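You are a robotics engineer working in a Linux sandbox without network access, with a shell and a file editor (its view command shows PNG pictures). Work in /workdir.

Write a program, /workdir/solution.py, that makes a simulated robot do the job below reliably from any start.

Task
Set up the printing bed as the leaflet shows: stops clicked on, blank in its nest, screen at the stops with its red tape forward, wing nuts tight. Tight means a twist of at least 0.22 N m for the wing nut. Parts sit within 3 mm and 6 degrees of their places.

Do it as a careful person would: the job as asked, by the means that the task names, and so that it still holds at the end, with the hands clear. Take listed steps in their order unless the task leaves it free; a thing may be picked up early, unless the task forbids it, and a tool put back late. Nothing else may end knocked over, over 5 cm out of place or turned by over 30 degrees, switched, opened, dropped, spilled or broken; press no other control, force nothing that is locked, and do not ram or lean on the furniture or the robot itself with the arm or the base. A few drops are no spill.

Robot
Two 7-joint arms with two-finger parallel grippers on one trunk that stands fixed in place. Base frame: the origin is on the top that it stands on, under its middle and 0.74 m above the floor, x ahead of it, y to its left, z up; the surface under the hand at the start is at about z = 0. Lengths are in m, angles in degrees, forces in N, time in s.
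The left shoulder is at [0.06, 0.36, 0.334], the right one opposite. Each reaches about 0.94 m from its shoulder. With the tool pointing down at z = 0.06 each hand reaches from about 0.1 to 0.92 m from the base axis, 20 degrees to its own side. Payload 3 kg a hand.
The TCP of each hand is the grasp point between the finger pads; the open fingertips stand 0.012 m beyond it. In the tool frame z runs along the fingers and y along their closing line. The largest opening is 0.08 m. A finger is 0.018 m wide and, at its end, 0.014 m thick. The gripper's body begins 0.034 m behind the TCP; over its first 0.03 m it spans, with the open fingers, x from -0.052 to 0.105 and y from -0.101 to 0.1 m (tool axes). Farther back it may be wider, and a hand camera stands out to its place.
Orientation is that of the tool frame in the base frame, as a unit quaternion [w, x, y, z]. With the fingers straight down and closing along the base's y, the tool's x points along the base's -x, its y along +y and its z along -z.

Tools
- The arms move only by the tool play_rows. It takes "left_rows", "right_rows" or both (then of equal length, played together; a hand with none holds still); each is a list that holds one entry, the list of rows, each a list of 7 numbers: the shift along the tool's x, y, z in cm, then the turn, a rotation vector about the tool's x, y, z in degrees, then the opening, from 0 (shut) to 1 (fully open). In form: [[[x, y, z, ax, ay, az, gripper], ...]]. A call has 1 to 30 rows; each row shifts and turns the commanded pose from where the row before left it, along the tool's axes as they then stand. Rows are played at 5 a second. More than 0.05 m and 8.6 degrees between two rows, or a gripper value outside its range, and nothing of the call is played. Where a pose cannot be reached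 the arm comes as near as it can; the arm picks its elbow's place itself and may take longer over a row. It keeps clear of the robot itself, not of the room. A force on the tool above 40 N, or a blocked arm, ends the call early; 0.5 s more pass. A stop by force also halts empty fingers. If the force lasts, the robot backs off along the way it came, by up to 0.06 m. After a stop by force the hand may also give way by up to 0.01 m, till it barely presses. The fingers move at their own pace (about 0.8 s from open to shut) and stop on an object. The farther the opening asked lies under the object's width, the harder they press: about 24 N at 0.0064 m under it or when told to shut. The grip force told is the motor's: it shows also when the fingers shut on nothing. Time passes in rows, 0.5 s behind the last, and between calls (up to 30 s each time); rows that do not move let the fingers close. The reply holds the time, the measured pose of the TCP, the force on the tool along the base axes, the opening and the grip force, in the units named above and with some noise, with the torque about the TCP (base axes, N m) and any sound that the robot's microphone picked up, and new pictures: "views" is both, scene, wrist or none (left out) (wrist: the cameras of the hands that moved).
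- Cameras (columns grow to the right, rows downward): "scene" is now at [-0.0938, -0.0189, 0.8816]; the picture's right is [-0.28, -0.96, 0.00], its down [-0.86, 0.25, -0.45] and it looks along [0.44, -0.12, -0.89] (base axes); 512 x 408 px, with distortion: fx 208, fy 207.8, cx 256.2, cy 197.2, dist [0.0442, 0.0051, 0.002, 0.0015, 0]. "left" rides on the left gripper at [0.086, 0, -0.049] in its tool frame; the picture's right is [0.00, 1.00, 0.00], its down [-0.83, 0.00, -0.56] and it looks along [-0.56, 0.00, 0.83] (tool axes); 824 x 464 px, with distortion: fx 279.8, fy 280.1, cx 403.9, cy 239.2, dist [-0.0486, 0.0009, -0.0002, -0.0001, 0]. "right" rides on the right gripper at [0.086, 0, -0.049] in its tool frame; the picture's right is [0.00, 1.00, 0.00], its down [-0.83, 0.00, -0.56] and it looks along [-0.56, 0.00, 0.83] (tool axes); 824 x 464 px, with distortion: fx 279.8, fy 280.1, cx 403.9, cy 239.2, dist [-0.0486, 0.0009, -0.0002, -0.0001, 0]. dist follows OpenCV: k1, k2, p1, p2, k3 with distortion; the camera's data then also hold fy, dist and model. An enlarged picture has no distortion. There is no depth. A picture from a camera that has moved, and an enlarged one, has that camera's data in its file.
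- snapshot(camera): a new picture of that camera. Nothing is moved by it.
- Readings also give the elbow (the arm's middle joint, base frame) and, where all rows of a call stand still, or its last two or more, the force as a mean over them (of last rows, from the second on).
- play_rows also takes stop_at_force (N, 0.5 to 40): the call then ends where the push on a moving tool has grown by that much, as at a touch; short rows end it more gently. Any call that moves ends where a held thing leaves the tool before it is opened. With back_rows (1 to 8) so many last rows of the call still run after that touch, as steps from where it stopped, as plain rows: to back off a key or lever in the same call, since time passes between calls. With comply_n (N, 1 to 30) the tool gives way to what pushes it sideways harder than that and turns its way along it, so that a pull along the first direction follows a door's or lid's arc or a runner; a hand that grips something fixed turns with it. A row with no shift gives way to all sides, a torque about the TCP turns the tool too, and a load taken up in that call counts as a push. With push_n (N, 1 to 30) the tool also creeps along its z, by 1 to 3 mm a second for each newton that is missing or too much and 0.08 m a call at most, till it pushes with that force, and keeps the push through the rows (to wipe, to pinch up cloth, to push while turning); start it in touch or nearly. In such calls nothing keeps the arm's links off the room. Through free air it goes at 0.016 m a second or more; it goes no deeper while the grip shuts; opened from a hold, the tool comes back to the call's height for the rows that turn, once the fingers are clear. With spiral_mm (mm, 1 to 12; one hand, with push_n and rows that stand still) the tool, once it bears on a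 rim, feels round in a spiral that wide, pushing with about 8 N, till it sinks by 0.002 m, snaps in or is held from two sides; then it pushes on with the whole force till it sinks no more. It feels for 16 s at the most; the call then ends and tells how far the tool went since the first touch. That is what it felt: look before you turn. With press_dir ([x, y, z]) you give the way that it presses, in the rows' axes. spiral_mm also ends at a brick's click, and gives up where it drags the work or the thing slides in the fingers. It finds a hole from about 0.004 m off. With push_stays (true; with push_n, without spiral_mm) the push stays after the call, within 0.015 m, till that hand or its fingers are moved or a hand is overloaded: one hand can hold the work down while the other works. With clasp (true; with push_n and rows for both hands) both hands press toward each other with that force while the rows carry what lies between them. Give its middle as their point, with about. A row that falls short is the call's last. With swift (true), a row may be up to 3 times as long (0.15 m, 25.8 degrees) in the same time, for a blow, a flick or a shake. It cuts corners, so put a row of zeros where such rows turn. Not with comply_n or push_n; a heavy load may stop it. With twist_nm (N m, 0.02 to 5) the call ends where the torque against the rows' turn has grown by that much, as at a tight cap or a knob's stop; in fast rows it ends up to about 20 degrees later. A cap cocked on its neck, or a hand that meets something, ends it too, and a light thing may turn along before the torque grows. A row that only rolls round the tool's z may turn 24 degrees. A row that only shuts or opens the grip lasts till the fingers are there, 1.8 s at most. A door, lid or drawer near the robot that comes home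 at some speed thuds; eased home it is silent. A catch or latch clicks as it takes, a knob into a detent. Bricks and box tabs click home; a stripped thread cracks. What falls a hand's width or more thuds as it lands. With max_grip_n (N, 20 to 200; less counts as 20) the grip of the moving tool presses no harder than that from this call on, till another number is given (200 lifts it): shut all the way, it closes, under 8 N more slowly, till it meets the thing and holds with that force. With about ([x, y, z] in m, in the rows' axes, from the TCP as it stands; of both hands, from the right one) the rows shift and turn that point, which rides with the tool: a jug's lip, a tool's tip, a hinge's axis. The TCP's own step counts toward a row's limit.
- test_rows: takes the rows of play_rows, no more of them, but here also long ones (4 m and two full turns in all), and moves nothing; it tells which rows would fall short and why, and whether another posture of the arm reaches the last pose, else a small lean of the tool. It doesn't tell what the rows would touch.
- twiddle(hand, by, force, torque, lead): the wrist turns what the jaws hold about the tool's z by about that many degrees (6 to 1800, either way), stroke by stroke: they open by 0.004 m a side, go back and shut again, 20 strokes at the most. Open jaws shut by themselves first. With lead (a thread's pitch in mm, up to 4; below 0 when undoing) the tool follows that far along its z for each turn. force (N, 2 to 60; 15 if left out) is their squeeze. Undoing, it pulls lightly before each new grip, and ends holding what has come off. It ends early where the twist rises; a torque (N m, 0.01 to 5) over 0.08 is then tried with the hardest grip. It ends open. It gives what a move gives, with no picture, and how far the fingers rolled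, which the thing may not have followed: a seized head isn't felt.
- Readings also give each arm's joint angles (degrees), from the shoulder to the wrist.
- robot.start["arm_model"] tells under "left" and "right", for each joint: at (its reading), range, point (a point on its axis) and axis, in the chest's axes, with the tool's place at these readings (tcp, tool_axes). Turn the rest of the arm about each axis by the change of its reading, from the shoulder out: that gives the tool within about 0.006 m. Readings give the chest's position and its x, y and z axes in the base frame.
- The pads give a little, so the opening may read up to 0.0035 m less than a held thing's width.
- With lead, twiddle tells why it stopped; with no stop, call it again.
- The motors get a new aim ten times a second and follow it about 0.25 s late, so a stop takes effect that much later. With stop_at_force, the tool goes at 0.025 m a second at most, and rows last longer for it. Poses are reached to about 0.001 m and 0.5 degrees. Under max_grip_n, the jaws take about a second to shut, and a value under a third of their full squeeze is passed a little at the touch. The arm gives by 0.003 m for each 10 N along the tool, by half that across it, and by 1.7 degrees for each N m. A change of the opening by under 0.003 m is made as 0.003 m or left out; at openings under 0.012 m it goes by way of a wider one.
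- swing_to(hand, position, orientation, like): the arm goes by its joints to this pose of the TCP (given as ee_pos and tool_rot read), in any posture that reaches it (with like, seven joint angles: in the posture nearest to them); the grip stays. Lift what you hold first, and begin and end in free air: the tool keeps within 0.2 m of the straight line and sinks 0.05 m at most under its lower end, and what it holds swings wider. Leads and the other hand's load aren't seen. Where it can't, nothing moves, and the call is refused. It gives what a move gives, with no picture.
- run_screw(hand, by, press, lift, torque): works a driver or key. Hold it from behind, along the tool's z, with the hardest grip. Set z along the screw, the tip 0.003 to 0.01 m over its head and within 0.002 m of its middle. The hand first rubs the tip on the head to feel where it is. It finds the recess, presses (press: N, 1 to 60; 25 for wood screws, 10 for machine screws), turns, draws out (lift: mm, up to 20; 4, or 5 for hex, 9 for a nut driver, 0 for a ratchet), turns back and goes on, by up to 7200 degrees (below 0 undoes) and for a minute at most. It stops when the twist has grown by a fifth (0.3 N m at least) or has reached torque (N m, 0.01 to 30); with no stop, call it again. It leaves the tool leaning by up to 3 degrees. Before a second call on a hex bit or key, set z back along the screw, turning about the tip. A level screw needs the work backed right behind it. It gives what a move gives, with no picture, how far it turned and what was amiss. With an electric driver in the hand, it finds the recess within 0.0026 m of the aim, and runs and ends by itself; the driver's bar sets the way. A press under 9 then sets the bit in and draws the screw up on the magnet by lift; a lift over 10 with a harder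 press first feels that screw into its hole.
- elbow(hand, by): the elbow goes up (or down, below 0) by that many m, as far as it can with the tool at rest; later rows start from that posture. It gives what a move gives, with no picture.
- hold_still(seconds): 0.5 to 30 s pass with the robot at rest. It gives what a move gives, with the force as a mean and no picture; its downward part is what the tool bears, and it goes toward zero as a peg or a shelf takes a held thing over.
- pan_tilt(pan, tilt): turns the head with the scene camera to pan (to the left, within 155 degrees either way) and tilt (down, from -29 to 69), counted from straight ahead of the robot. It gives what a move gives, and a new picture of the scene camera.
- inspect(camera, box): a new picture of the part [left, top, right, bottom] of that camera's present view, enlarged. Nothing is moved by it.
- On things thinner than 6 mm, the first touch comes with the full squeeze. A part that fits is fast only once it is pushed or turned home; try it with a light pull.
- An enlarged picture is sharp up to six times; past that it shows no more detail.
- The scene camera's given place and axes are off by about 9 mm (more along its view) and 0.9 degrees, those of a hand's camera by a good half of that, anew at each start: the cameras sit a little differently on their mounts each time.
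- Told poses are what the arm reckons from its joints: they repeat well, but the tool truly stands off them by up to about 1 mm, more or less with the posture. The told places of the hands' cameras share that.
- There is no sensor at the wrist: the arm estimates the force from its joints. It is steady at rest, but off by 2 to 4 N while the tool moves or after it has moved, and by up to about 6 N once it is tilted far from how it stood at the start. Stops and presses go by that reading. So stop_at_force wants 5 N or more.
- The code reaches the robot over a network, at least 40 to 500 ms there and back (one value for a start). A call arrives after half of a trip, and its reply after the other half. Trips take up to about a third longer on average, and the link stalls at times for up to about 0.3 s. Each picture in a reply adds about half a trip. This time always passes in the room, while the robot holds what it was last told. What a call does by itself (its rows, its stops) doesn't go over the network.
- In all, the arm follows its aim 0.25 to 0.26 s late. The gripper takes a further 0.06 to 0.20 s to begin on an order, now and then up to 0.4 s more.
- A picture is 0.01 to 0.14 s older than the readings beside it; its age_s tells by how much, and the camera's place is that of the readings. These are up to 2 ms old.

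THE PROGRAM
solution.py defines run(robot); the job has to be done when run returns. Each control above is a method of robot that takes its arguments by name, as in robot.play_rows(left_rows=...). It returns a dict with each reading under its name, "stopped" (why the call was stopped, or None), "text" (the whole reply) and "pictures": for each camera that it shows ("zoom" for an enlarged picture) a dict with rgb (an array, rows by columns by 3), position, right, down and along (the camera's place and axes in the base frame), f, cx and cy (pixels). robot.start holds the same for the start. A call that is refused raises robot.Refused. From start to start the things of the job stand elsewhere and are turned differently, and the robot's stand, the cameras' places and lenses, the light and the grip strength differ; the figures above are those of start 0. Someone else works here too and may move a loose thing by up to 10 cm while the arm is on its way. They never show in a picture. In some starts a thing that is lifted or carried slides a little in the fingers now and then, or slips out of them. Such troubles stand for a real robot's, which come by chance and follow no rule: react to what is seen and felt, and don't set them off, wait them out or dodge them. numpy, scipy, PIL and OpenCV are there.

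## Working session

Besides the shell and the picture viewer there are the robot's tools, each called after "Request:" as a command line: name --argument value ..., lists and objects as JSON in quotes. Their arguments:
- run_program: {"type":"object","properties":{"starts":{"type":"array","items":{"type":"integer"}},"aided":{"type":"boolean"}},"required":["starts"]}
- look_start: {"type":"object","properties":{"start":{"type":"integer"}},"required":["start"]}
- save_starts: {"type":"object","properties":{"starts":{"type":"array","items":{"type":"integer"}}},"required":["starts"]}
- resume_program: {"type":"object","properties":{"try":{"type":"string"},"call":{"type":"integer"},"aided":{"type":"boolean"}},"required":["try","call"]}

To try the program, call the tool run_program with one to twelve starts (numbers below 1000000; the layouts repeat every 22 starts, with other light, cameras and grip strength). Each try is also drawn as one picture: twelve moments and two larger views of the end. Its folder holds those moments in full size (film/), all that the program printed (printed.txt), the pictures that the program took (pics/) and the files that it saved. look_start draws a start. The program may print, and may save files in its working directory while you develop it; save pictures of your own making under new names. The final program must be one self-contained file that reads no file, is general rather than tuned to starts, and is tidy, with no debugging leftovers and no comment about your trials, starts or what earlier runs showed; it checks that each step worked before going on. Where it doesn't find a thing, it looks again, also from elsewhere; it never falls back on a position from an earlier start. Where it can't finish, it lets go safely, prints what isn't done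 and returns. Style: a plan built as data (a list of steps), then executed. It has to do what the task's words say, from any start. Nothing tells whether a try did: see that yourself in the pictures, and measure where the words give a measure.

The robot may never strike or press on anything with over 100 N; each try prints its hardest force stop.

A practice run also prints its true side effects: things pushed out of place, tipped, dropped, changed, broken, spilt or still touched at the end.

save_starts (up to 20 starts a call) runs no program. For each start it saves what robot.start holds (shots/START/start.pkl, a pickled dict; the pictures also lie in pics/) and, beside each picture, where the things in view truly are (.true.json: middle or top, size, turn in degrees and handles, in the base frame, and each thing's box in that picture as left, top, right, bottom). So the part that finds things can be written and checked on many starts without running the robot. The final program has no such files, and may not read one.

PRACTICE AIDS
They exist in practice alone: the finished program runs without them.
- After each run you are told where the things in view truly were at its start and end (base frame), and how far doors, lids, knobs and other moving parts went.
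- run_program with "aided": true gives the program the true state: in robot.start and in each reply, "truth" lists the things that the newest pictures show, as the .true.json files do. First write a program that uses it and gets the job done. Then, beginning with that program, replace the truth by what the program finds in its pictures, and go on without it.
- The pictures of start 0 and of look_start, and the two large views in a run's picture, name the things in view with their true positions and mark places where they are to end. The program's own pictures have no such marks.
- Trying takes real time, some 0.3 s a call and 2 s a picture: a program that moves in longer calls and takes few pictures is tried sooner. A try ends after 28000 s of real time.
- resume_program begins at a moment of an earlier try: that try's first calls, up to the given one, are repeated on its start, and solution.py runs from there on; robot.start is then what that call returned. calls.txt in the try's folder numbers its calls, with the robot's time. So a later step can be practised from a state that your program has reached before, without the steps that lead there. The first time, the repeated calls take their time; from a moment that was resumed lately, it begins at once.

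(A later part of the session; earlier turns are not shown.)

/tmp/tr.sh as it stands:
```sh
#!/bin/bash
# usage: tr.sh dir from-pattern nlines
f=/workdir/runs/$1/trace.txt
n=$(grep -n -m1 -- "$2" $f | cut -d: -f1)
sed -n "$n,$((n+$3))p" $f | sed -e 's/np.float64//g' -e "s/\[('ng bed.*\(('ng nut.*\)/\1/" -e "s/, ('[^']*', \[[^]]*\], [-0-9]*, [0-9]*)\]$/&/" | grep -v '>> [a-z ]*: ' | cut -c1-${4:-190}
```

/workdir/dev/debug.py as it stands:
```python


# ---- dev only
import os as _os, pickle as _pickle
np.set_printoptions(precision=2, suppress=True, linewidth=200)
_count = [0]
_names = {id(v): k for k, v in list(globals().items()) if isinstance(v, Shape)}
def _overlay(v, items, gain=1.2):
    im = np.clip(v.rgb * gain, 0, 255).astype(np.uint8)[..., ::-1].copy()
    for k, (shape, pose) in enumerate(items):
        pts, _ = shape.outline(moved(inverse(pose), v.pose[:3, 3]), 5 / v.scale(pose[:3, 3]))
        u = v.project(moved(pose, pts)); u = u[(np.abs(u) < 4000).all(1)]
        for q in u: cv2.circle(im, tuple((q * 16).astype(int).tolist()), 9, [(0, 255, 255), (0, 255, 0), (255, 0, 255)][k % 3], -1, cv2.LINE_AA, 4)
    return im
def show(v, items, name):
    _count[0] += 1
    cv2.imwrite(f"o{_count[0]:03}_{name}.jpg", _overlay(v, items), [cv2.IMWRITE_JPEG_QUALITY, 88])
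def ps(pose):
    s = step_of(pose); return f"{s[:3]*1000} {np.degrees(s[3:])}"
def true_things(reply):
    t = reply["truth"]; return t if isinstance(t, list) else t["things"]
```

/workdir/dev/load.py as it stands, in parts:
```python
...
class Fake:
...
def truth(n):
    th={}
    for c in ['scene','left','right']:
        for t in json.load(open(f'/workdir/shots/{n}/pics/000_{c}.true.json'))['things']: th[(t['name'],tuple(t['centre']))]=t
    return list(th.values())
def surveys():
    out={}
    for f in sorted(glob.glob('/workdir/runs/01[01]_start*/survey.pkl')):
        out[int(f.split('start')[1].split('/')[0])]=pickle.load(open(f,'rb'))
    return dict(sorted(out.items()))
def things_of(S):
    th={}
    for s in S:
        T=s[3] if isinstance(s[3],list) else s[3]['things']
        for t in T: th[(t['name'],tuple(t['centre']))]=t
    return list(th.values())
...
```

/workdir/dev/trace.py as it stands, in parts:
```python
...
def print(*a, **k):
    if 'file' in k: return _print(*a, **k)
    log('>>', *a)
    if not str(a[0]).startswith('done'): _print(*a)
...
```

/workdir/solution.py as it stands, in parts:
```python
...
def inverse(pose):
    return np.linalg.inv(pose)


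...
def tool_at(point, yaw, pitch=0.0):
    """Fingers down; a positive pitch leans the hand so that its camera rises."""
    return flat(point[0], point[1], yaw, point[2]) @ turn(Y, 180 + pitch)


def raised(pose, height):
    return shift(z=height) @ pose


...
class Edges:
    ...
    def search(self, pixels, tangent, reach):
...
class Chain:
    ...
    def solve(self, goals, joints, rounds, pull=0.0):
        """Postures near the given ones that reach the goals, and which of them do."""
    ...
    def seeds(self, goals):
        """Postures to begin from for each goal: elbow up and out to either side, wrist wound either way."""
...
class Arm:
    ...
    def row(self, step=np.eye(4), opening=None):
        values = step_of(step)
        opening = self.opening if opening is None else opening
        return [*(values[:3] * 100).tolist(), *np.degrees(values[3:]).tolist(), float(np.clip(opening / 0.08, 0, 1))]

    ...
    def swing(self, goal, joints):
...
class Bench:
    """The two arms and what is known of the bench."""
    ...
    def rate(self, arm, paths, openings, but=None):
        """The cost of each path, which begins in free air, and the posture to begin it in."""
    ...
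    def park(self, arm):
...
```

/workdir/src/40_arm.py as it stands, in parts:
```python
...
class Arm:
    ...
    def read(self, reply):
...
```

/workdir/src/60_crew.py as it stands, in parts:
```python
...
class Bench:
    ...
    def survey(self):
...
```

View /tmp/m.png

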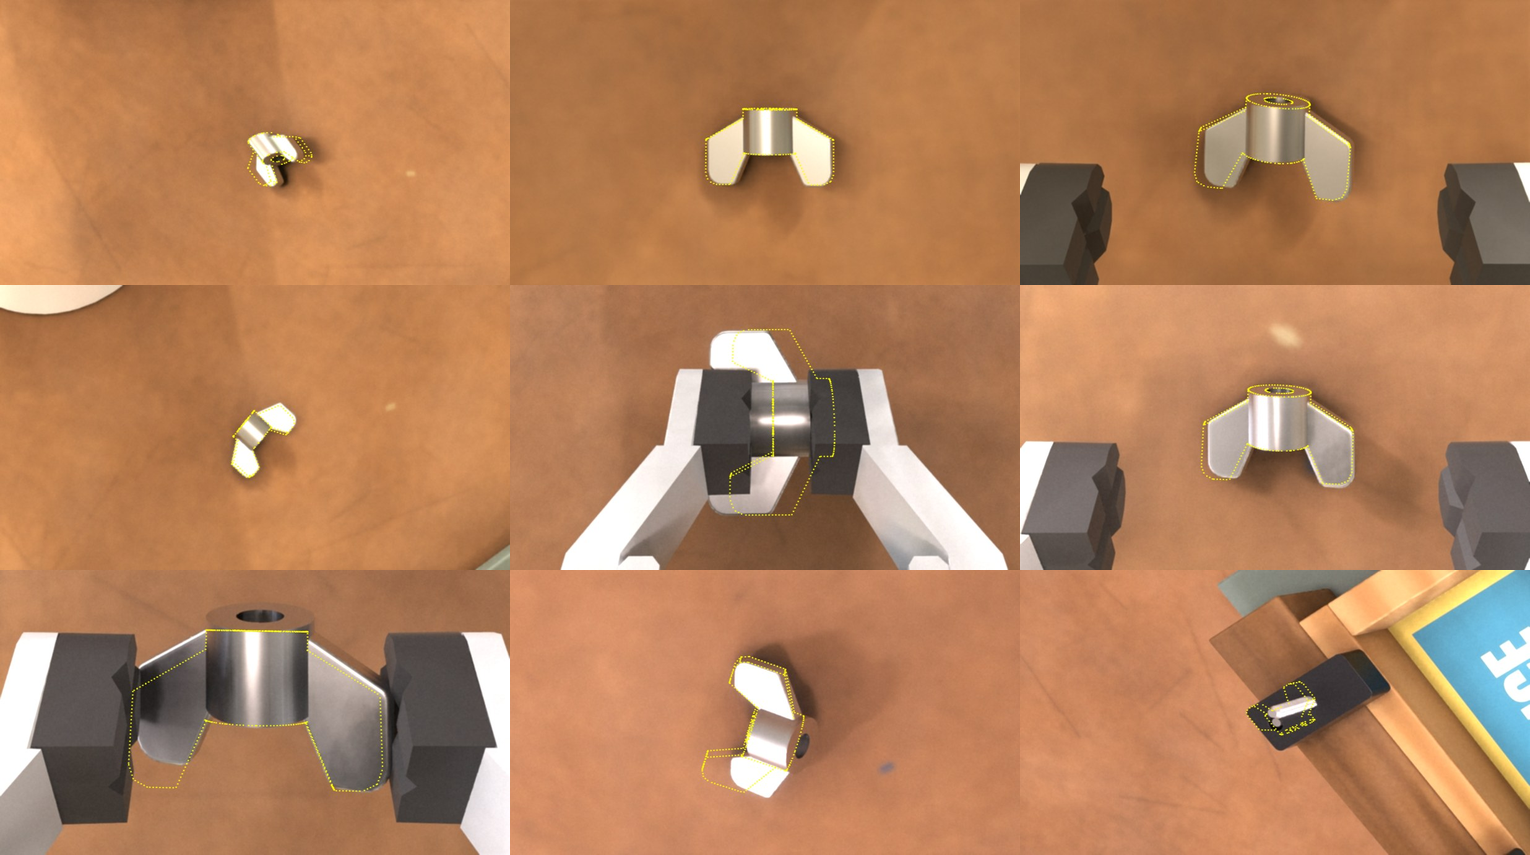

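```bash
cd /workdir/runs && /tmp/tr.sh 025_start9 "PLACE screen" 38 170; echo .....; /tmp/tr.sh 025_start9 "done: second strap" 62 200 | cut -c1-180
```

```text
[ 358.4 #239] PLACE screen
[ 365.2 #240]  swing left True (380.0,360.1,600.0 y-0.0 p-20) [ -1 -23   1 100   0 123  -1] off plan 1.0
[ 367.7 #241]  swing left True (425.8,-82.2,170.5 y-6.5 p-30) [ 42  29   3 101  17  75  30] off plan 1.0
[ 369.4 #244]   held q0.77 w17.8 [ 0.02 -0.07 -0.04] [-0.07 -0.14  0.05] tilt -0.1
[ 369.4 #245]   bed q0.95 n61 (400.7,-136.2,-0.0 y173.3) [ 2.35 -1.11 -0.  ] [ 0.   -0.    0.11]
[ 372.5 #248]   held q0.77 w17.8 [-0.01  0.02 -0.02] [-0.02  0.02 -0.  ] tilt -0.1
[ 372.5 #248]   bed q0.69 n596 (401.0,-136.6,-0.1 y173.0) [-0.31  0.28 -0.05] [ 0.04 -0.17 -0.27]
[ 375.2 #251]   held q0.79 w17.8 [ 0.01  0.01 -0.01] [ 0.   -0.01 -0.01] tilt -0.1
[ 375.2 #251]   bed q0.68 n640 (401.1,-136.4,-0.0 y173.1) [-0.07 -0.15 -0.03] [ 0.03 -0.14  0.01]
[ 391.9 #265]   lower True [ 0.75  0.43 -0.51] [ 0.22 -0.3   0.04] F [-0.7 -2.9 -0.4] [ 43  40   4 104  18  61  27]
[ 395.9 #270]   bed q0.62 n940 (401.3,-136.5,0.3 y173.2) [-0.2   0.02  0.32] [ 0.06 -0.24  0.11]
[ 395.9 #270]   confirm q0.81 [ 0.57 -0.74 -0.47] [ 0.12  0.35 -0.11] [('screen', [402, -136, 38], 173, 0)]
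[ 395.9 #270]  ways strap/0(418.8,271.3,0.0 y13.9) q0.80 {'rfit': (2.5), 'rshunt': (7.0), 'lfit': (2.7), 'lshunt': (9.5)}
[ 395.9 #270]  ways strap/0(494.3,53.0,0.0 y112.9) q0.89 {'rfit': (1.8), 'rshunt': (9.6), 'lfit': (1.8), 'lshunt': (9.7)}
[ 395.9 #270] TAKE right strap/0(494.3,53.0,0.0 y112.9) q0.89 fit tool (494.3,53.0,14.0 y22.9 p0)
[ 402.5 #272]  swing left True (380.0,360.1,600.0 y-0.0 p-20) [ -2 -23   2 100   1 123  -1] off plan 0.0
[ 405.5 #273]  swing right True (494.3,53.0,154.0 y22.9 p0) [ 39  22   4 116  -2  41  22] off plan 1.0
[ 407.3 #276]   recognise strap/0(494.9,54.0,0.0 y112.9) q0.79
[ 407.3 #276]   located strap/0(494.9,54.0,0.0 y112.9) q0.79 [(' strap', [417, 272, 5], 14, 0), (' strap', [494, 54, 5], 113, 0)]
[ 409.6 #278]   located strap/0(495.0,53.8,0.0 y112.8) q0.70 [(' strap', [417, 272, 5], 14, 0), (' strap', [494, 54, 5], 113, 0)]
[ 414.8 #281]   shut 23.2 (495.1,53.5,13.5 y22.4 p-0) F [-2.   0.2  0.7]
[ 416.7 #283]   held q0.92 w23.2 [-0.29 -0.26  0.26] [-0.18 -0.35 -0.04] tilt -0.3
[ 416.7 #283] PLACE first strap
[ 420.5 #284]  swing right True (451.6,-221.1,193.3 y83.3 p-0) [ 20  -9  -1 152  -1  37 -62] off plan 1.0
[ 422.3 #287]   held q0.90 w23.2 [-0.06 -0.01  0.08] [-0.1  -0.06  0.08] tilt -0.4
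[ 422.3 #288]   bed q0.69 n777 (403.1,-137.0,0.6 y173.1) [-1.9   0.29  0.64] [ 0.11  0.05 -0.03]
[ 425.3 #291]   held q0.85 w23.2 [-0.06 -0.    0.02] [-0.01  0.03 -0.04] tilt -0.4
[ 425.3 #291]   bed q0.64 n1626 (403.4,-137.1,0.6 y173.1) [-0.26  0.11  0.58] [ 0.02  0.01 -0.05]
[ 445.4 #308]   lower True [-0.4   0.27 -0.12] [0.32 0.08 0.2 ] F [-2.2  0.5 -0.1] [ 20  14  -1 152  -2  14 -62]
[ 449.3 #313]   bed q0.58 n1681 (403.3,-137.0,0.5 y173.1) [ 0.06 -0.08  0.45] [0.04 0.04 0.03]
[ 449.3 #313]   confirm q0.85 [ 0.3  -0.63 -0.92] [-0.51 -0.12 -0.32] [(' strap', [417, 272, 5], 14, 0), (' strap', [453, -222, 53], 173, 0)]
[ 449.3 #313]  ways strap/0(418.8,271.3,0.0 y13.9) q0.80 {'rfit': (3.7), 'rshunt': (7.0), 'lfit': (2.9), 'lshunt': (9.5)}
[ 449.3 #313] TAKE left strap/0(418.8,271.3,0.0 y13.9) q0.80 fit tool (418.5,272.5,16.9 y-76.1 p-30)
[ 456.7 #315]  swing right True (380.0,-359.9,600.0 y-0.0 p-20) [ -1 -23   1 100   0 123   0] off plan 2.0
[ 459.3 #316]  swing left True (422.7,255.5,156.9 y-76.1 p-30) [ 20   0   5 147 -28  56 -31] off plan 7.0
[ 461.1 #319]   recognise strap/0(417.0,272.5,0.0 y14.0) q0.64
[ 461.1 #319]   located strap/0(417.1,272.5,0.0 y13.7) q0.67 [(' strap', [417, 272, 5], 14, 0), (' strap', [453, -222, 53], 173, 0)]
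.....
[ 512.2 #345]  ways wing nut/1(181.6,-266.6,0.0 y28.0) q0.48 {'lshunt': (11.1)}
[ 512.2 #345]  ways wing nut/1(121.3,-250.3,0.0 y161.3) q0.55 {'rshunt': (24.4), 'lshunt': (14.4)}
[ 512.2 #345] TAKE left wing nut/1(181.6,-266.6,0.0 y28.0) q0.48 shunt tool (183.9,-265.5,13.5 y-152.0 p0)
[ 517.4 #347] REFUSED swing_to it found no way there; nothing moved
[ 517.4 #347]  swing left False (183.9,-265.5,153.5 y-152.0 p0) [ 55  21  10 124  50  16 102] off plan 172.0
[ 521.5 #348]  swing left True (380.0,360.1,600.0 y-0.0 p-20) [ -3 -23   2 100   0 123  -1] off plan 0.0
[ 521.5 #349] REFUSED swing_to it found no way there; nothing moved
[ 521.5 #349]  swing left False (183.9,-265.5,153.5 y-152.0 p0) [ -3 -23   2 100   0 123  -1] off plan 78.0
[ 521.5 #349] TROUBLE the left arm finds no way there ('ng nut', [123, -252, 8], -106, 90)]
[ 521.5 #349]  ways wing nut/1(181.6,-266.6,0.0 y28.0) q0.48 {'lshunt': (15.0)}
[ 521.5 #349]  ways wing nut/1(121.3,-250.3,0.0 y161.3) q0.55 {'rshunt': (24.4), 'lshunt': (14.4)}
[ 521.5 #349] TAKE left wing nut/1(121.3,-250.3,0.0 y161.3) q0.55 shunt tool (122.7,-252.2,16.9 y-108.7 p29)
[ 527.5 #350]  swing left True (128.1,-236.2,156.9 y-108.7 p29) [ 42  24  39 133   3   2 -35] off plan 3.0
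[ 527.5 #351]   test left hand would fall short: row 1, 2 (row 1: the arm would meet the robot's body; short by 0.03 m and 0.0 degrees; no clear posture reaches the last pose from 
[ 527.5 #351] TROUBLE the left hand would fall short ('ng nut', [123, -252, 8], -106, 90)]
[ 527.5 #351]  ways wing nut/1(181.6,-266.6,0.0 y28.0) q0.48 {'lshunt': (15.0)}
[ 527.5 #351]  ways wing nut/1(121.3,-250.3,0.0 y161.3) q0.55 {'rshunt': (24.4), 'lshunt': (18.3)}
[ 527.5 #351] TAKE left wing nut/1(181.6,-266.6,0.0 y28.0) q0.48 shunt tool (183.9,-265.5,13.5 y-152.0 p0)
[ 527.5 #352] REFUSED swing_to it found no way there; nothing moved
[ 527.5 #352]  swing left False (183.9,-265.5,153.5 y-152.0 p0) [ 42  24  39 133   3   2 -35] off plan 42.0
[ 534.0 #353]  swing left True (380.0,360.1,600.0 y-0.0 p-20) [ -1 -23   1 100   0 123   0] off plan 2.0
[ 534.0 #354] REFUSED swing_to it found no way there; nothing moved
[ 534.0 #354]  swing left False (183.9,-265.5,153.5 y-152.0 p0) [ -1 -23   1 100   0 123   0] off plan 78.0
[ 534.0 #354] TROUBLE the left arm finds no way there ('ng nut', [123, -252, 8], -106, 90)]
[ 534.0 #354]  ways wing nut/1(181.6,-266.6,0.0 y28.0) q0.48 {'lshunt': (15.1)}
[ 534.0 #354]  ways wing nut/1(121.3,-250.3,0.0 y161.3) q0.55 {'rshunt': (24.4), 'lshunt': (18.4)}
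[ 534.0 #354] TAKE left wing nut/1(181.6,-266.6,0.0 y28.0) q0.48 shunt tool (180.3,-266.6,16.9 y178.0 p29)
[ 540.0 #355]  swing left True (197.2,-267.2,156.9 y178.0 p29) [  53   36   22   97   17   60 -120] off plan 2.0
[ 542.0 #358]   recognise wing nut/1(183.3,-267.3,0.0 y30.3) q0.48
[ 542.0 #358]   recognise wing nut/1(183.3,-267.3,0.0 y30.2) q0.48
[ 542.0 #358]   located wing nut/1(183.2,-267.3,0.0 y30.3) q0.50 [('ng nut', [184, -267, 8], 120, 90), ('ng nut', [123, -252, 8], -106, 90)]
[ 548.9 #360]   located wing nut/1(184.1,-267.0,0.0 y29.1) q0.57 [('ng nut', [184, -267, 8], 120, 90), ('ng nut', [123, -252, 8], -106, 90)]
[ 554.2 #363]   shut 30.0 (182.2,-267.3,16.6 y179.0 p29) F [-1.  -2.1  0.2]
[ 556.4 #365]   held q0.30 w30.0 [ 0. -0. -0.] [ 0. -0.  0.] tilt 0.4
[ 556.4 #365] PUT DOWN
[ 564.5 #366]   stopped swing_to stopped (left hand): the held thing left the tool; the commanded pose is now the measured one
[ 564.5 #366]    heard: thud
[ 564.5 #366]  swing left False (407.1,94.0,156.7 y180.0 p29) [  24   14   11  128   16   64 -155] off plan 3.0
[ 569.1 #367]  swing left True (380.0,360.1,600.0 y-0.0 p-20) [ -3 -23   2 100   0 123  -1] off plan 0.0
[ 573.8 #368]  swing left True (407.1,94.0,156.7 y180.0 p29) [  20   11   12  131   14   64 -157] off plan 4.0
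[ 579.6 #375]   recognise wing nut/1(312.3,19.9,0.0 y5.1) q0.13
[ 579.6 #376]   recognise wing nut/0(327.4,-37.8,21.0 y42.5) q0.15
[ 579.6 #376] TROUBLE the wing nut has slipped out of the fingers ('ng nut', [123, -252, 8], -106, 90)]
[ 579.6 #376]  ways wing nut/1(121.3,-250.3,0.0 y161.3) q0.55 {'rshunt': (24.2), 'lshunt': (18.4)}
[ 579.6 #376] TAKE left wing nut/1(121.3,-250.3,0.0 y161.3) q0.55 shunt tool (122.7,-252.2,16.9 y-108.7 p29)
[ 587.9 #377]  swing left True (128.1,-236.2,156.9 y-108.7 p29) [ 44  24  38 134   7   2 -39] off plan 2.0
[ 587.9 #378]   test left hand would fall short: row 1, 2 (row 1: the arm would meet the robot's body; short by 0.03 m and 0.0 degrees; no clear posture reaches the last pose from 
[ 587.9 #378] TROUBLE the left hand would fall short ('ng nut', [123, -252, 8], -106, 90)]
[ 587.9 #378]  ways wing nut/1(121.3,-250.3,0.0 y161.3) q0.55 {'rshunt': (24.2), 'lshunt': (18.7)}
[ 587.9 #378] TAKE left wing nut/1(121.3,-250.3,0.0 y161.3) q0.55 shunt tool (120.3,-251.2,16.9 y-138.7 p29)
[ 591.0 #379]  swing left True (132.9,-240.1,156.9 y-138.7 p29) [ 28  32  52 126   5  20 -70] off plan 1.0
[ 591.0 #380]   test left hand would fall short: row 1, 2 (row 1: the arm would meet the robot's body; short by 0.032 m and 0.0 degrees; no clear posture reaches the last pose from
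[ 591.0 #380] TROUBLE the left hand would fall short ('ng nut', [123, -252, 8], -106, 90)]
[ 591.0 #380]  ways wing nut/1(121.3,-250.3,0.0 y161.3) q0.55 {'rshunt': (24.2), 'lshunt': (19.7)}
[ 591.0 #380] TAKE left wing nut/1(121.3,-250.3,0.0 y161.3) q0.55 shunt tool (124.2,-247.7,16.5 y41.3 p-52)
[ 596.6 #381]  swing left True (146.8,-227.9,156.5 y41.3 p-52) [ 15  40  63 128  47  19  63] off plan 2.0
```

```bash
cd /workdir/runs && /tmp/tr.sh 025_start10 "done: first wing" 24 200 | cut -c1-180; echo .....; /tmp/tr.sh 025_start11 "done: first wing" 200 200 | grep -v "nut q\|shut\|turn \|twist" | cut -c1-160 | awk 'NR<50 || NR>120'
```

```text
[ 857.5 #604]  ways wing nut/1(98.2,-218.0,0.0 y-71.0) q0.66 {'rshunt': (21.2), 'lshunt': (12.7)}
[ 857.5 #604] TAKE left wing nut/1(98.2,-218.0,0.0 y-71.0) q0.66 shunt tool (99.6,-222.2,15.4 y-71.0 p15)
[ 859.8 #606] REFUSED swing_to it found no way there; nothing moved
[ 859.8 #606]  swing left False (96.8,-213.9,155.4 y-71.0 p15) [  21   23   29  117  -16   44 -126] off plan 161.0
[ 864.1 #607]  swing left True (380.0,359.9,600.0 y-0.0 p-20) [ -4 -23   3 100   1 123  -1] off plan 1.0
[ 864.1 #608] REFUSED swing_to it found no way there; nothing moved
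[ 864.1 #608]  swing left False (96.8,-213.9,155.4 y-71.0 p15) [ -4 -23   3 100   1 123  -1] off plan 103.0
[ 864.1 #608] TROUBLE the left arm finds no way there ('ng nut', [451, -89, 68], -155, 0)]
[ 864.1 #608]  ways wing nut/1(98.2,-218.0,0.0 y-71.0) q0.66 {'rshunt': (21.2), 'lshunt': (14.9)}
[ 864.1 #608] TAKE left wing nut/1(98.2,-218.0,0.0 y-71.0) q0.66 shunt tool (97.3,-219.0,16.9 y-131.0 p29)
[ 868.8 #609]  swing left True (108.4,-206.3,156.9 y-131.0 p29) [ 18  33  60 136 -15  12 -47] off plan 0.0
[ 870.6 #612]   recognise wing nut/1(97.4,-219.5,0.0 y-71.0) q0.56
[ 870.6 #612]   located wing nut/1(97.4,-219.5,0.0 y-71.0) q0.57 [('ng nut', [98, -220, 8], 18, 90), ('ng nut', [451, -89, 68], -155, 0)]
[ 873.3 #614]   located wing nut/1(97.8,-219.1,0.0 y-71.6) q0.73 [('ng nut', [98, -220, 8], 18, 90), ('ng nut', [451, -89, 68], -155, 0)]
[ 878.7 #617]   shut 13.9 (97.5,-219.5,16.4 y-131.4 p29) F [-2.7 -0.3 -1.3]
[ 880.7 #618]   stopped play_rows stopped in row 6 (left hand): the held thing left the tool; the commanded pose is now the measured one
[ 880.7 #620]   recognise wing nut/1(119.3,-264.6,0.0 y116.6) q0.38
[ 880.7 #621]   recognise wing nut/0(-11.7,-45.4,0.0 y71.6) q0.12
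[ 880.7 #621] TROUBLE the wing nut has slipped out of the fingers ('ng nut', [451, -89, 68], -155, 0)]
[ 887.7 #622]  swing left True (380.0,359.9,600.0 y-0.0 p-20) [ -3 -23   2 100   1 123  -1] off plan 0.0
[ 890.1 #623]  swing right True (350.0,-23.1,380.0 y20.0 p-22) [ 43  -7   2 118   9  90  23] off plan 0.0
[ 891.4 #626]   recognise wing nut/1(119.9,-263.8,0.0 y115.2) q0.31
.....
[ 729.5 #548]  ways wing nut/1(250.1,-369.0,0.0 y-45.4) q0.59 {'rright': (8.7), 'rshunt': (12.7), 'lshunt': (7.6)}
[ 729.5 #548] TAKE left wing nut/1(250.1,-369.0,0.0 y-45.4) q0.59 shunt tool (251.9,-370.8,13.5 y134.6 p0)
[ 731.9 #550] REFUSED swing_to it found no way there; nothing moved
[ 731.9 #550]  swing left False (251.9,-370.8,153.5 y134.6 p0) [  43   -6   23  154    5   32 -116] off plan 84.0
[ 735.8 #551]  swing left True (380.0,360.0,600.0 y-0.0 p-20) [ -1 -23   1 100   0 123   0] off plan 2.0
[ 735.8 #552] REFUSED swing_to it found no way there; nothing moved
[ 735.8 #552]  swing left False (251.9,-370.8,153.5 y134.6 p0) [ -1 -23   1 100   0 123   0] off plan 139.0
[ 735.8 #552] TROUBLE the left arm finds no way there ('ng nut', [249, -369, 8], 44, 90)]
[ 735.8 #552]  ways wing nut/1(250.1,-369.0,0.0 y-45.4) q0.59 {'rright': (8.7), 'rshunt': (12.7), 'lshunt': (7.6)}
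[ 735.8 #552] TAKE left wing nut/1(250.1,-369.0,0.0 y-45.4) q0.59 shunt tool (251.9,-370.8,13.5 y-45.4 p0)
[ 735.8 #553] REFUSED swing_to it found no way there; nothing moved
[ 735.8 #553]  swing left False (251.9,-370.8,153.5 y-45.4 p0) [ -1 -23   1 100   0 123   0] off plan 74.0
[ 735.8 #554] REFUSED swing_to it found no way there; nothing moved
[ 735.8 #554]  swing left False (251.9,-370.8,153.5 y-45.4 p0) [ -1 -23   1 100   0 123   0] off plan 74.0
[ 735.8 #554] TROUBLE the left arm finds no way there ('ng nut', [249, -369, 8], 44, 90)]
[ 735.8 #554]  ways wing nut/1(250.1,-369.0,0.0 y-45.4) q0.59 {'rright': (8.7), 'rshunt': (12.7), 'lshunt': (10.0)}
[ 735.8 #554] TAKE right wing nut/1(250.1,-369.0,0.0 y-45.4) q0.59 right tool (253.3,-372.3,16.3 y-45.4 p-45)
[ 742.1 #555]  swing right True (271.7,-390.9,156.3 y-45.4 p-45) [  86   37 -102  159   42   89  -13] off plan 1.0
[ 743.8 #558]   recognise wing nut/1(249.0,-367.6,0.0 y-45.2) q0.45
[ 743.8 #558]   recognise wing nut/1(248.7,-367.9,0.0 y-47.0) q0.36
[ 743.8 #558]   located wing nut/1(249.0,-367.6,0.0 y-45.2) q0.45 [('ng nut', [236, -13, 68], -148, 0), ('ng nut', [249, -369, 8], 44, 90)]
[ 747.4 #560]   located wing nut/1(248.8,-367.9,0.0 y-46.3) q0.56 [('ng nut', [236, -13, 68], -148, 0), ('ng nut', [249, -369, 8], 44, 90)]
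[ 754.2 #565]   held q0.59 w35.3 [ 0.53 -0.17 -0.71] [-0.01 -0.56  0.29] tilt -0.5
[ 754.2 #565] PUT DOWN
[ 754.2 #566] REFUSED swing_to it found no way there; nothing moved
[ 754.2 #566]  swing right False (447.9,-283.3,159.0 y150.0 p26) [  89   37 -107  159   40   91  -11] off plan 145.0
[ 754.2 #567] REFUSED swing_to it found no way there; nothing moved
[ 754.2 #567]  swing right False (380.0,-360.0,600.0 y-0.0 p-20) [  89   37 -107  159   40   91  -11] off plan 109.0
[ 761.1 #570] REFUSED swing_to it found no way there; nothing moved
[ 761.1 #570]  swing right False (380.0,-360.0,600.0 y-0.0 p-20) [  85   32 -128   93   35  151   13] off plan 130.0
[ 761.1 #571] REFUSED swing_to it found no way there; nothing moved
[ 761.1 #571]  swing right False (447.9,-283.3,159.0 y150.0 p26) [  85   32 -128   93   35  151   13] off plan 170.0
[ 761.1 #571] TROUBLE the right arm finds no way there ('ng nut', [378, -356, 591], 44, 90)]
[ 761.1 #571] PUT DOWN
[ 761.1 #572] REFUSED swing_to it found no way there; nothing moved
[ 761.1 #572]  swing right False (430.8,-342.9,159.0 y180.0 p26) [  85   32 -128   93   35  151   13] off plan 192.0
[ 761.1 #573] REFUSED swing_to it found no way there; nothing moved
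[ 761.1 #573]  swing right False (430.8,-342.9,159.0 y180.0 p26) [  85   32 -128   93   35  151   13] off plan 192.0
[ 761.1 #573] TROUBLE the right arm finds no way there ('ng nut', [378, -356, 591], 44, 90)]
[ 761.1 #573] PUT DOWN
[ 761.1 #574] REFUSED swing_to it found no way there; nothing moved
[ 761.1 #574]  swing right False (427.9,-353.3,159.0 y150.0 p26) [  85   32 -128   93   35  151   13] off plan 176.0
[ 761.1 #575] REFUSED swing_to it found no way there; nothing moved
[ 761.1 #575]  swing right False (427.9,-353.3,159.0 y150.0 p26) [  85   32 -128   93   35  151   13] off plan 176.0
[ 761.1 #575] TROUBLE the right arm finds no way there ('ng nut', [378, -356, 591], 44, 90)]
[ 761.1 #575] PUT DOWN
[ 761.1 #576] REFUSED swing_to it found no way there; nothing moved
[ 761.1 #576]  swing right False (440.3,-290.9,159.0 y120.0 p26) [  85   32 -128   93   35  151   13] off plan 155.0
[ 761.1 #577] REFUSED swing_to it found no way there; nothing moved
[ 761.1 #601] REFUSED swing_to it found no way there; nothing moved
[ 761.1 #601]  swing right False (409.5,-600.7,159.0 y60.0 p26) [  85   32 -128   93   35  151   13] off plan 145.0
[ 761.1 #601] TROUBLE the right arm finds no way there ('ng nut', [378, -356, 591], 44, 90)]
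[ 761.1 #601] PUT DOWN
[ 806.4 #602]  swing right True (440.5,-254.8,159.0 y-120.0 p26) [ -62   31   85  139  -47   74 -183] off plan 0.0
[ 810.0 #607]   held q0.72 w35.3 [0.29 0.11 0.2 ] [ 0.04 -1.71 -0.26] tilt -2.2
[ 820.7 #616]  put wing nut/0(431.3,-270.4,0.0 y-119.7) q0.00 [('ng nut', [236, -13, 68], -148, 0), ('ng nut', [432, -270, 11], -29, 0)]
[ 820.7 #616]  ways wing nut/0(431.3,-270.4,0.0 y-119.7) q0.00 {'rfit': (2.7), 'rshunt': (12.4), 'lfit': (0.7), 'lshunt': (10.4)}
[ 820.7 #616] TAKE left wing nut/0(431.3,-270.4,0.0 y-119.7) q0.00 fit tool (431.3,-270.4,15.5 y-29.7 p0)
[ 826.7 #617]  swing right True (380.0,-360.0,600.0 y-0.0 p-20) [ -3 -23   2 100   0 123  -1] off plan 0.0
[ 829.7 #618]  swing left True (431.3,-270.4,155.5 y-29.7 p0) [57 44  4 80 -3 57 32] off plan 1.0
[ 831.6 #621]   recognise wing nut/0(432.4,-269.9,0.0 y-119.1) q0.59
[ 831.6 #621]   located wing nut/0(432.4,-269.9,0.0 y-119.2) q0.59 [('ng nut', [236, -13, 68], -148, 0), ('ng nut', [432, -270, 11], -29, 0)]
[ 834.2 #623]   located wing nut/0(432.6,-270.1,0.0 y-118.6) q0.68 [('ng nut', [236, -13, 68], -148, 0), ('ng nut', [432, -270, 11], -29, 0)]
[ 841.0 #628]   held q0.68 w14.3 [ 2.29  0.18 -0.32] [ 0.01 -0.25  1.06] tilt -0.1
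[ 841.0 #628] PLACE second wing nut
[ 844.8 #629]  swing left True (354.3,2.8,195.0 y-49.3 p-0) [ 47  -2   4 143   0  38   2] off plan 1.0
[ 846.4 #632]   held q0.66 w14.3 [ 0.13  0.04 -0.11] [-0.21 -0.16 -0.14] tilt -0.2
[ 846.4 #633]   bed q0.64 n992 (307.3,-81.0,-0.0 y8.7) [ 0.4   1.73 -0.02] [ 0.1   0.08 -1.01]
[ 849.0 #636]   held q0.66 w14.3 [-0.13  0.    0.08] [ 0.29  0.16 -0.23] tilt -0.1
[ 849.0 #636]   bed q0.60 n1716 (307.7,-81.0,0.0 y8.8) [ 0.37 -0.05  0.04] [-0.08 -0.08  0.1 ]
[ 855.2 #640]   ease blocked [ 0.01 -0.88 -9.94] [-0.2  -0.27  0.14] F [-1.7  0.7  7.3]
[ 858.8 #641]   stopped play_rows stopped in row 2 (left hand): it sank and bears again, or is held from two sides; the commanded pose is now the measured one
[ 858.8 #641]    the left tool went since the first touch: [-0.0012, 0.0016, -0.0101]
[ 858.8 #641]   lower True [ 1.46 -0.45  0.26] [ 0.39 -0.52  0.03] F [-0.8 -1.9  2.8] [ 46  15   4 145  -2  20   2]
[ 865.1 #645]  swing left True (353.7,6.1,221.4 y-30.0 p0) [ 68  -6 -17 143  -2  42  22] off plan 4.0
[ 866.7 #648]   bed q0.62 n980 (307.8,-81.0,-0.2 y8.9) [ 0.08 -0.05 -0.24] [ 0.13 -0.07  0.08]
```

```bash
cd /workdir && cat dev/x8.py dev/t_map.py; python3 - <<'EOF'
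import glob,json,re,numpy as np,pickle
exec(open('/workdir/dev/load.py').read())
Ss=surveys()
allS={}
for f in sorted(glob.glob('/workdir/runs/01[012]_start*/survey.pkl')):
    allS[int(f.split('start')[1].split('/')[0])]=f
print(sorted(allS))
for n in range(22):
    T=truth(n)
    if n in Ss: T=T+things_of(Ss[n])
    nuts={tuple(np.round(t['centre'][:2],3)):t['yaw'] for t in T if t['name']=='wing nut'}
    out=[]
    for (x,y),yaw in nuts.items():
        r=min(np.hypot(x-.06,y-s*.36) for s in (1,-1)); out.append(f"({x*1000:.0f},{y*1000:.0f}) r{r*1000:.0f} yaw{yaw:.0f}")
    print(n,*out)
print(json.dumps(Fake(0).start['arm_model']['right'],default=lambda a:np.round(a,3).tolist())[:1500])
EOF
```

```text
def run(robot):
    b = Bench(robot)
    for a in b.arms: b.park(a)
    L, R = b.arms
    def st(tag): print(tag, np.degrees(L.joints).round().astype(int), round(yaw_of(L.pose)), ps(inverse(L.aim) @ L.pose), L.force)
    for P, seeds in (((0.251, 0.443, 0.085), ([-30, 9, 15, 160, 159, -14, -155], [0, 12, -20, 160, -159, -14, 116])), ((0.367, 0.414, 0.085), ([-20, 22, 20, 141, 155, -24, -150],))):
        for seed in seeds:
            for yaw in (20,):
                goal = tool_at(P, yaw); top = raised(goal, 0.12)
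                j, ok = L.chain.solve(top[None], np.radians([seed]), 40); print('plan', np.degrees(j).round(), ok)
                print('swing', L.swing(top, j[0])); st('top')
                print(robot.test_rows(left_rows=[[L.row(inverse(top) @ goal)]])['text'][:200])
                for k in range(3): L.move(raised(L.aim, -0.04)); st('down')
                for k in range(3): L.rest(1); st('rest')
                for sgn in (1, -1):
                    rows = [L.row(turn(Z, 20 * sgn))] * 17
                    print(robot.test_rows(left_rows=[rows])['text'][:260])
                sgn = 1 if L.joints[6] < 0 else -1
                for k in range(4):
                    L.play(L.roll(sgn * 44)); st('roll')
                L.aim = L.pose
                L.move(raised(L.aim, 0.12)); st('up')
                print('home', L.swing(L.home, L.home_joints)); st('home')
exec(open('/workdir/dev/load.py').read())
rb=Fake(6); b=Bench(rb)
lie=NUTS.lies[1]
G=lie.grasps+eval(sys.argv[1]) if len(sys.argv)>1 else lie.grasps
for r in (122,130,145):
  for az in (-55,-22,10,60):
    row=[]
    for yaw in range(0,180,22):
        f=flat(0.06+r*MM*np.cos(np.radians(az)),-0.36+r*MM*np.sin(np.radians(az)),az+yaw); best=(np.inf,'')
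        for a in b.arms:
            c,j=b.rate(a,[approach(f@g.tool) for g in G],[g.gape for g in G]); c=c+[g.cost for g in G]; k=c.argmin()
            if c[k]<best[0]: best=(c[k],f"{a.name[0]}{G[k].pitch}/{(yaw_of(G[k].tool)%360):.0f}")
        row.append(f"{best[0]:4.1f}{best[1]:9}")
    print(r,f"{az:3}",*row)
[0, 1, 2, 3, 4, 5, 6, 7, 9, 10, 12, 15, 19, 20]
0 (202,-206) r209 yaw-52 (298,-373) r238 yaw17
1 (263,-373) r203 yaw89 (230,-504) r223 yaw-34
2 (258,-298) r207 yaw109 (183,-356) r123 yaw-7
3 (296,-363) r236 yaw-3 (226,-490) r211 yaw141
4 (316,-339) r257 yaw100 (225,-384) r167 yaw-60
5 (280,323) r223 yaw92 (316,212) r296 yaw132
6 (153,-231) r159 yaw146 (180,-406) r129 yaw-65
7 (222,-263) r189 yaw-50 (191,-384) r133 yaw170
8 (285,-307) r231 yaw-163 (410,-297) r356 yaw-88
9 (184,-267) r155 yaw120 (123,-252) r125 yaw-106
10 (98,-220) r145 yaw18 (240,-265) r204 yaw62
11 (285,-314) r230 yaw-172 (249,-369) r189 yaw44
12 (249,-397) r193 yaw-10 (214,-451) r179 yaw-16
13 (210,-219) r206 yaw30 (221,-292) r175 yaw95
14 (289,-372) r229 yaw-166 (269,-294) r219 yaw-42
15 (309,-317) r253 yaw-66 (235,-393) r178 yaw-15
16 (126,-126) r243 yaw-30 (289,-263) r249 yaw-84
17 (127,-175) r197 yaw-89 (255,-324) r198 yaw142
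18 (353,-284) r303 yaw60 (241,-380) r182 yaw-49
19 (356,-341) r297 yaw141 (267,-530) r268 yaw154
20 (180,-212) r191 yaw42 (381,-464) r337 yaw108
21 (256,-237) r231 yaw-74 (327,-245) r291 yaw67
{"at": [-0.01, -19.41, 4.33, 150.02, 1.89, 49.33, 2.86], "range": [[-164.0, 164.0], [-99.0, 99.0], [-164.0, 164.0], [6.0, 174.0], [-164.0, 164.0], [-33.0, 179.0], [-209.0, 119.0]], "point": [[0.06, -0.36, 0.0], [0.06, -0.36, 0.0], [-0.045, -0.36, 0.2981], [0.0326, -0.3538, 0.3254], [0.3771, -0.3339, 0.1378], [0.3771, -0.3339, 0.1378], [0.465, -0.3296, 0.0308]], "axis": [[0.0, 0.0, 1.0], [0.0001, 1.0, 0.0], [-0.3322, 0.0, 0.9432], [-0.0711, 0.9972, -0.0251], [0.7578, 0.0376, -0.6514], [-0.0497, 0.9988, -0.0001], [0.0003, -0.0001, -1.0]], "slides": [false, false, false, false, false, false, false], "tcp": [0.465, -0.3296, -0.0692], "tool_axes": [[-1.0, 0.0002, -0.0003], [0.0002, 1.0, -0.0001], [0.0003, -0.0001, -1.0]]}
```

```bash
cd /workdir && cat > dev/x9.py <<'EOF'


import re
def run(robot):
    b = Bench(robot)
    for a in b.arms: b.park(a)
    L, R = b.arms
    base = np.array([0.06, -0.36, 0])
    out = []
    def probe(tag, az, rel, pitch, z):
        d = np.array([np.cos(np.radians(az)), np.sin(np.radians(az)), 0])
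        far = tool_at(base + 0.30 * d + z * Z, az + rel, pitch); near = tool_at(base + 0.06 * d + z * Z, az + rel, pitch)
        mid = raised(far, 0.1)
        rows = [L.row(inverse(L.aim) @ mid), L.row(inverse(mid) @ far), L.row(inverse(far) @ near)]
        t = robot.test_rows(left_rows=[rows])['text']
        m = re.search(r'row (\d)[^(]*\(row (\d): ([^;]*); short by ([\d.]+) m', t)
        res = (int(m.group(2)), m.group(3), float(m.group(4))) if m else t[:100]
        out.append((tag, az, rel, pitch, z, res))
        return f"{60+res[2]*1000:4.0f}" + ('' if 'body' in res[1] else '?') if m and res[0] == 3 else '   -'
    def table(tag, azs, pitches, z):
        for az in azs:
            d = np.array([np.cos(np.radians(az)), np.sin(np.radians(az)), 0])
            p = tool_at(base + 0.33 * d + 0.2 * Z, 0, 0)
            c, j = b.rate(L, [[p]], 0.05); L.swing(p, j[0])
            for pitch in pitches:
                print(tag, 'az', az, 'z', z, 'pitch', pitch, *[probe(tag, az, rel, pitch, z) for rel in range(-210, 150, 30)])
    print('rel', list(range(-210, 150, 30)))
    table('home', (0, 45), (0, -29, 25, 52), 0.017)
    table('home', (0, 45), (0, -29), 0.155)
    for r in (0.23, 0.21, 0.19, 0.17, 0.15):
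        p = tool_at(base + r * X + 0.155 * Z, -45, 0)
        j, ok = L.chain.solve(p[None], np.radians([[55, 45, 10, 80, 0, 55, 20]]), 40)
        print('swing', r, L.swing(p, j[0]), np.degrees(L.joints).round())
    b.park(L)
    for name, pos, yaw in (('side', (0.06, -0.68, 0.6), -90), ('high', (0.2, -0.5, 0.85), -45)):
        p = tool_at(pos, yaw, 20 if name == 'side' else 60); j, ok = R.chain.solve(p[None], R.chain.seeds(p[None])[:, 1], 40, pull=0.05)
        print(name, ok, R.swing(p, j[0]), np.degrees(R.joints).round())
        table(name, (0, 45), (0,), 0.017)
        table(name, (0, 45), (0,), 0.155)
        b.park(L)
    _pickle.dump(out, open('probe.pkl', 'wb'))
EOF
cat src/[0-8]*.py dev/debug.py dev/x9.py > solution.py
```

```text
(no output)
```

Request:
run_program --starts '[0]' --aided true

```text
start 0: the program ran to its end; ended at 103 s after 264 calls; force stops 0; side effects: none; picture: runs/026_start0/film.png
truly, at the start (base frame, m): printing bed middle [0.355, -0.13, 0.037], turned -90.0 degrees; sign blank middle [0.248, 0.138, 0.015], turned -63.0 degrees; printing screen middle [0.423, -0.454, 0.01], turned -95.0 degrees; clamp strap middle [0.163, -0.073, 0.005], turned -144.0 degrees; clamp strap middle [0.477, 0.141, 0.005], turned -77.0 degrees; register stop middle [0.221, 0.015, 0.01], turned -12.0 degrees; register stop middle [0.355, 0.099, 0.01], turned 99.0 degrees; register stop middle [0.482, 0.203, 0.01], turned -82.0 degrees; wing nut middle [0.202, -0.206, 0.008], turned -52.0 degrees; wing nut middle [0.298, -0.373, 0.008], turned 17.0 degrees; printing leaflet middle [0.655, -0.19, 0.133], turned -88.0 degrees; reflective tape roll middle [0.62, -0.55, 0.013], turned 180.0 degrees; reflective tape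 roll middle [0.7, -0.48, 0.013], turned 180.0 degrees; reflective tape roll middle [0.61, -0.67, 0.013], turned 180.0 degrees; reflective tape roll middle [0.72, -0.6, 0.013], turned 180.0 degrees
truly, at the end (base frame, m): printing bed middle [0.355, -0.13, 0.037], turned -90.0 degrees; sign blank middle [0.248, 0.138, 0.015], turned -63.0 degrees; printing screen middle [0.423, -0.454, 0.01], turned -95.0 degrees; clamp strap middle [0.163, -0.073, 0.005], turned -144.0 degrees; clamp strap middle [0.477, 0.141, 0.005], turned -77.0 degrees; register stop middle [0.221, 0.015, 0.01], turned -12.0 degrees; register stop middle [0.355, 0.099, 0.01], turned 99.0 degrees; register stop middle [0.482, 0.203, 0.01], turned -82.0 degrees; wing nut middle [0.202, -0.206, 0.008], turned -52.0 degrees; wing nut middle [0.298, -0.373, 0.008], turned 17.0 degrees
rel [-210, -180, -150, -120, -90, -60, -30, 0, 30, 60, 90, 120]
home az 0 z 0.017 pitch 0    -  155  153  192  206  186  195  212  189?  238?    -    -
home az 0 z 0.017 pitch -29    -    -  131  170  203  218  209  228    -    -    -    -
home az 0 z 0.017 pitch 25    -    -    -    -    -    -    -    -  164  174  239?    -
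home az 0 z 0.017 pitch 52    -    -    -    -    -    -    -    -  125  154  200    -
home az 45 z 0.017 pitch 0  157  157  157  193  210  192  195  215  204    -    -    -
home az 45 z 0.017 pitch -29  133  129  133  171  206  222  212  284    -    -    -    -
home az 45 z 0.017 pitch 25  213  216  201  219  206  172  169  175  168  174    -    -
home az 45 z 0.017 pitch 52    -    -  269  236  201  151  129  126  129  285    -    -
home az 0 z 0.155 pitch 0    -  180?  180?  180?  180?  180?  180?  180?  204?  249?    -    -
home az 0 z 0.155 pitch -29    -    -  135  156  165?  173?  216?  264?  288?    -    -    -
home az 45 z 0.155 pitch 0  156?  156?  156?  156?  180?  156?  156?  195?  262?    -    -    -
home az 45 z 0.155 pitch -29  143?  120  144  158  166?  220?  272?  300?    -    -    -    -
swing 0.23 True [66. 50.  9. 70. -8. 61. 31.]
swing 0.21 False [66. 50.  9. 70. -8. 61. 31.]
swing 0.19 False [66. 50.  9. 70. -8. 61. 31.]
swing 0.17 False [66. 50.  9. 70. -8. 61. 31.]
swing 0.15 False [66. 50.  9. 70. -8. 61. 31.]
side [ True] True [-89. -23.  -1. 100.  -0. 123.   0.]
side az 0 z 0.017 pitch 0    -  162?  162?  192  206  186  195  212  189?    -    -    -
side az 45 z 0.017 pitch 0  157  157  157  193  210  192  195  215  204    -    -    -
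side az 0 z 0.155 pitch 0    -  240?  240?  240?  240?  240?  240?  237?  264?    -    -    -
side az 45 z 0.155 pitch 0  169?  170?  169?  169?  169?  169?  169?  169?  222    -    -    -
high [False] True [-163.  -29.   80.   51.  -83.  165. -128.]
high az 0 z 0.017 pitch 0    -  155  154  192?  206  198?  202?  212?  192?  234?    -    -
high az 45 z 0.017 pitch 0  157  157  157  193  210  192  195  215  217?    -    -    -
high az 0 z 0.155 pitch 0    -  168?  168?  166?  180?  168?  168?  179?  185?    -    -    -
high az 45 z 0.155 pitch 0  151?  153?  154?  184?  189?  159?  184?  196?  238?    -    -    -
```

```bash
cd /workdir/runs && grep -n "left the tool" 0*/trace.txt | cut -c1-150; /tmp/tr.sh 025_start9 "done: blank" 34 200 | cut -c1-200; grep -h "  held" 025_start*/trace.txt | awk '{ if ($0 ~ /tilt -?([3-9]|[1-9][0-9])\./) print }' | cut -c1-120 | head -40
```

```text
020_start5/trace.txt:175:[ 254.3 #178]   stopped swing_to stopped (left hand): the held thing left the tool; the commanded pose is now the measured on
025_start10/trace.txt:302:[ 880.7 #618]   stopped play_rows stopped in row 6 (left hand): the held thing left the tool; the commanded pose is now the 
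025_start2/trace.txt:118:[ 225.4 #186]   stopped swing_to stopped (right hand): the held thing left the tool; the commanded pose is now the measured o
025_start2/trace.txt:162:[ 309.4 #247]   stopped swing_to stopped (left hand): the held thing left the tool; the commanded pose is now the measured on
025_start9/trace.txt:146:[ 341.3 #225]   stopped play_rows stopped in row 4 (left hand): the held thing left the tool; the commanded pose is now the m
025_start9/trace.txt:250:[ 564.5 #366]   stopped swing_to stopped (left hand): the held thing left the tool; the commanded pose is now the measured on
[ 315.9 #213]  ways screen/0(385.7,-452.8,0.0 y-77.4) q0.73 {'rfit': (5.3), 'rshunt': (7.9), 'lfit': (3.3)}
[ 315.9 #213] TAKE left screen/0(385.7,-452.8,0.0 y-77.4) q0.73 fit tool (331.3,-466.2,18.4 y102.6 p-30)
[ 324.4 #215]  swing right True (380.0,-359.9,600.0 y-0.0 p-20) [ -4 -23   3 100   1 123  -1] off plan 1.0
[ 329.6 #216]  swing left True (327.5,-449.2,158.4 y102.6 p-30) [  57   59   21   66  -25   28 -174] off plan 3.0
[ 331.6 #219]   recognise screen/0(386.0,-452.1,0.0 y-77.4) q0.74
[ 331.6 #219]   located screen/0(386.0,-452.1,0.0 y-77.4) q0.74 [('screen', [387, -453, 10], -77, 0)]
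[ 334.1 #221]   located screen/0(386.2,-452.0,0.0 y-77.4) q0.62 [('screen', [387, -453, 10], -77, 0)]
[ 339.5 #224]   shut 17.8 (332.7,-464.6,18.9 y102.4 p-30) F [-0.2 -0.4  1.1]
[ 341.3 #225]   stopped play_rows stopped in row 4 (left hand): the held thing left the tool; the commanded pose is now the measured one
[ 342.9 #228]   recognise screen/0(385.8,-453.3,0.0 y-78.0) q0.78
[ 342.9 #228] TROUBLE the screen has slipped out of the fingers ('ng nut', [123, -252, 8], -106, 90)]
[ 342.9 #228]  ways screen/0(385.8,-453.3,0.0 y-78.0) q0.78 {'rfit': (5.3), 'rshunt': (7.8), 'lfit': (3.3)}
[ 342.9 #228] TAKE left screen/0(385.8,-453.3,0.0 y-78.0) q0.78 fit tool (331.3,-466.2,18.4 y102.0 p-30)
[ 346.4 #229]  swing left True (327.7,-449.1,158.4 y102.0 p-30) [  57   59   22   67  -24   28 -176] off plan 2.0
[ 348.4 #232]   recognise screen/0(385.8,-453.3,0.0 y-77.9) q0.76
[ 348.4 #232]   located screen/0(385.8,-453.3,0.0 y-77.9) q0.76 [('screen', [387, -454, 10], -78, 0)]
[ 350.9 #234]   located screen/0(385.7,-453.1,0.0 y-77.9) q0.65 [('screen', [387, -454, 10], -78, 0)]
[ 356.3 #237]   shut 17.8 (332.0,-466.0,18.1 y101.8 p-30) F [ 0.7 -2.2  0.8]
[ 358.4 #239]   held q0.69 w17.8 [ 0.71 -1.07  1.44] [ 0.02 -0.37  0.7 ] tilt 0.0
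[ 358.4 #239] PLACE screen
[ 365.2 #240]  swing left True (380.0,360.1,600.0 y-0.0 p-20) [ -1 -23   1 100   0 123  -1] off plan 1.0
[ 367.7 #241]  swing left True (425.8,-82.2,170.5 y-6.5 p-30) [ 42  29   3 101  17  75  30] off plan 1.0
[ 369.4 #244]   held q0.77 w17.8 [ 0.02 -0.07 -0.04] [-0.07 -0.14  0.05] tilt -0.1
[ 369.4 #245]   bed q0.95 n61 (400.7,-136.2,-0.0 y173.3) [ 2.35 -1.11 -0.  ] [ 0.   -0.    0.11]
[ 372.5 #248]   held q0.77 w17.8 [-0.01  0.02 -0.02] [-0.02  0.02 -0.  ] tilt -0.1
[ 372.5 #248]   bed q0.69 n596 (401.0,-136.6,-0.1 y173.0) [-0.31  0.28 -0.05] [ 0.04 -0.17 -0.27]
[ 375.2 #251]   held q0.79 w17.8 [ 0.01  0.01 -0.01] [ 0.   -0.01 -0.01] tilt -0.1
[ 375.2 #251]   bed q0.68 n640 (401.1,-136.4,-0.0 y173.1) [-0.07 -0.15 -0.03] [ 0.03 -0.14  0.01]
[ 391.9 #265]   lower True [ 0.75  0.43 -0.51] [ 0.22 -0.3   0.04] F [-0.7 -2.9 -0.4] [ 43  40   4 104  18  61  27]
[ 395.9 #270]   bed q0.62 n940 (401.3,-136.5,0.3 y173.2) [-0.2   0.02  0.32] [ 0.06 -0.24  0.11]
[ 395.9 #270]   confirm q0.81 [ 0.57 -0.74 -0.47] [ 0.12  0.35 -0.11] [('screen', [402, -136, 38], 173, 0)]
[ 395.9 #270]  ways strap/0(418.8,271.3,0.0 y13.9) q0.80 {'rfit': (2.5), 'rshunt': (7.0), 'lfit': (2.7), 'lshunt': (9.5)}
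[ 475.2 #351]   held q0.70 w35.3 [ 1.13 -0.07  1.33] [ 0.05 -6.87  0.16] tilt -7.4
[ 513.6 #441]   held q0.68 w35.0 [-0.49  0.17  1.57] [ 1.11  5.28 -0.57] tilt 3.8
[ 834.9 #744]   held q0.48 w33.8 [-3.79 -0.2   2.89] [ -0.72 -15.14   0.7 ] tilt -14.6
[ 846.0 #750]   held q0.46 w33.8 [ 0.3  -0.06 -0.25] [-0.01  0.01 -0.02] tilt -14.6
[ 483.1 #360]   held q0.73 w35.3 [-0.34  0.01  0.92] [-0.33  5.27 -1.14] tilt 4.4
```

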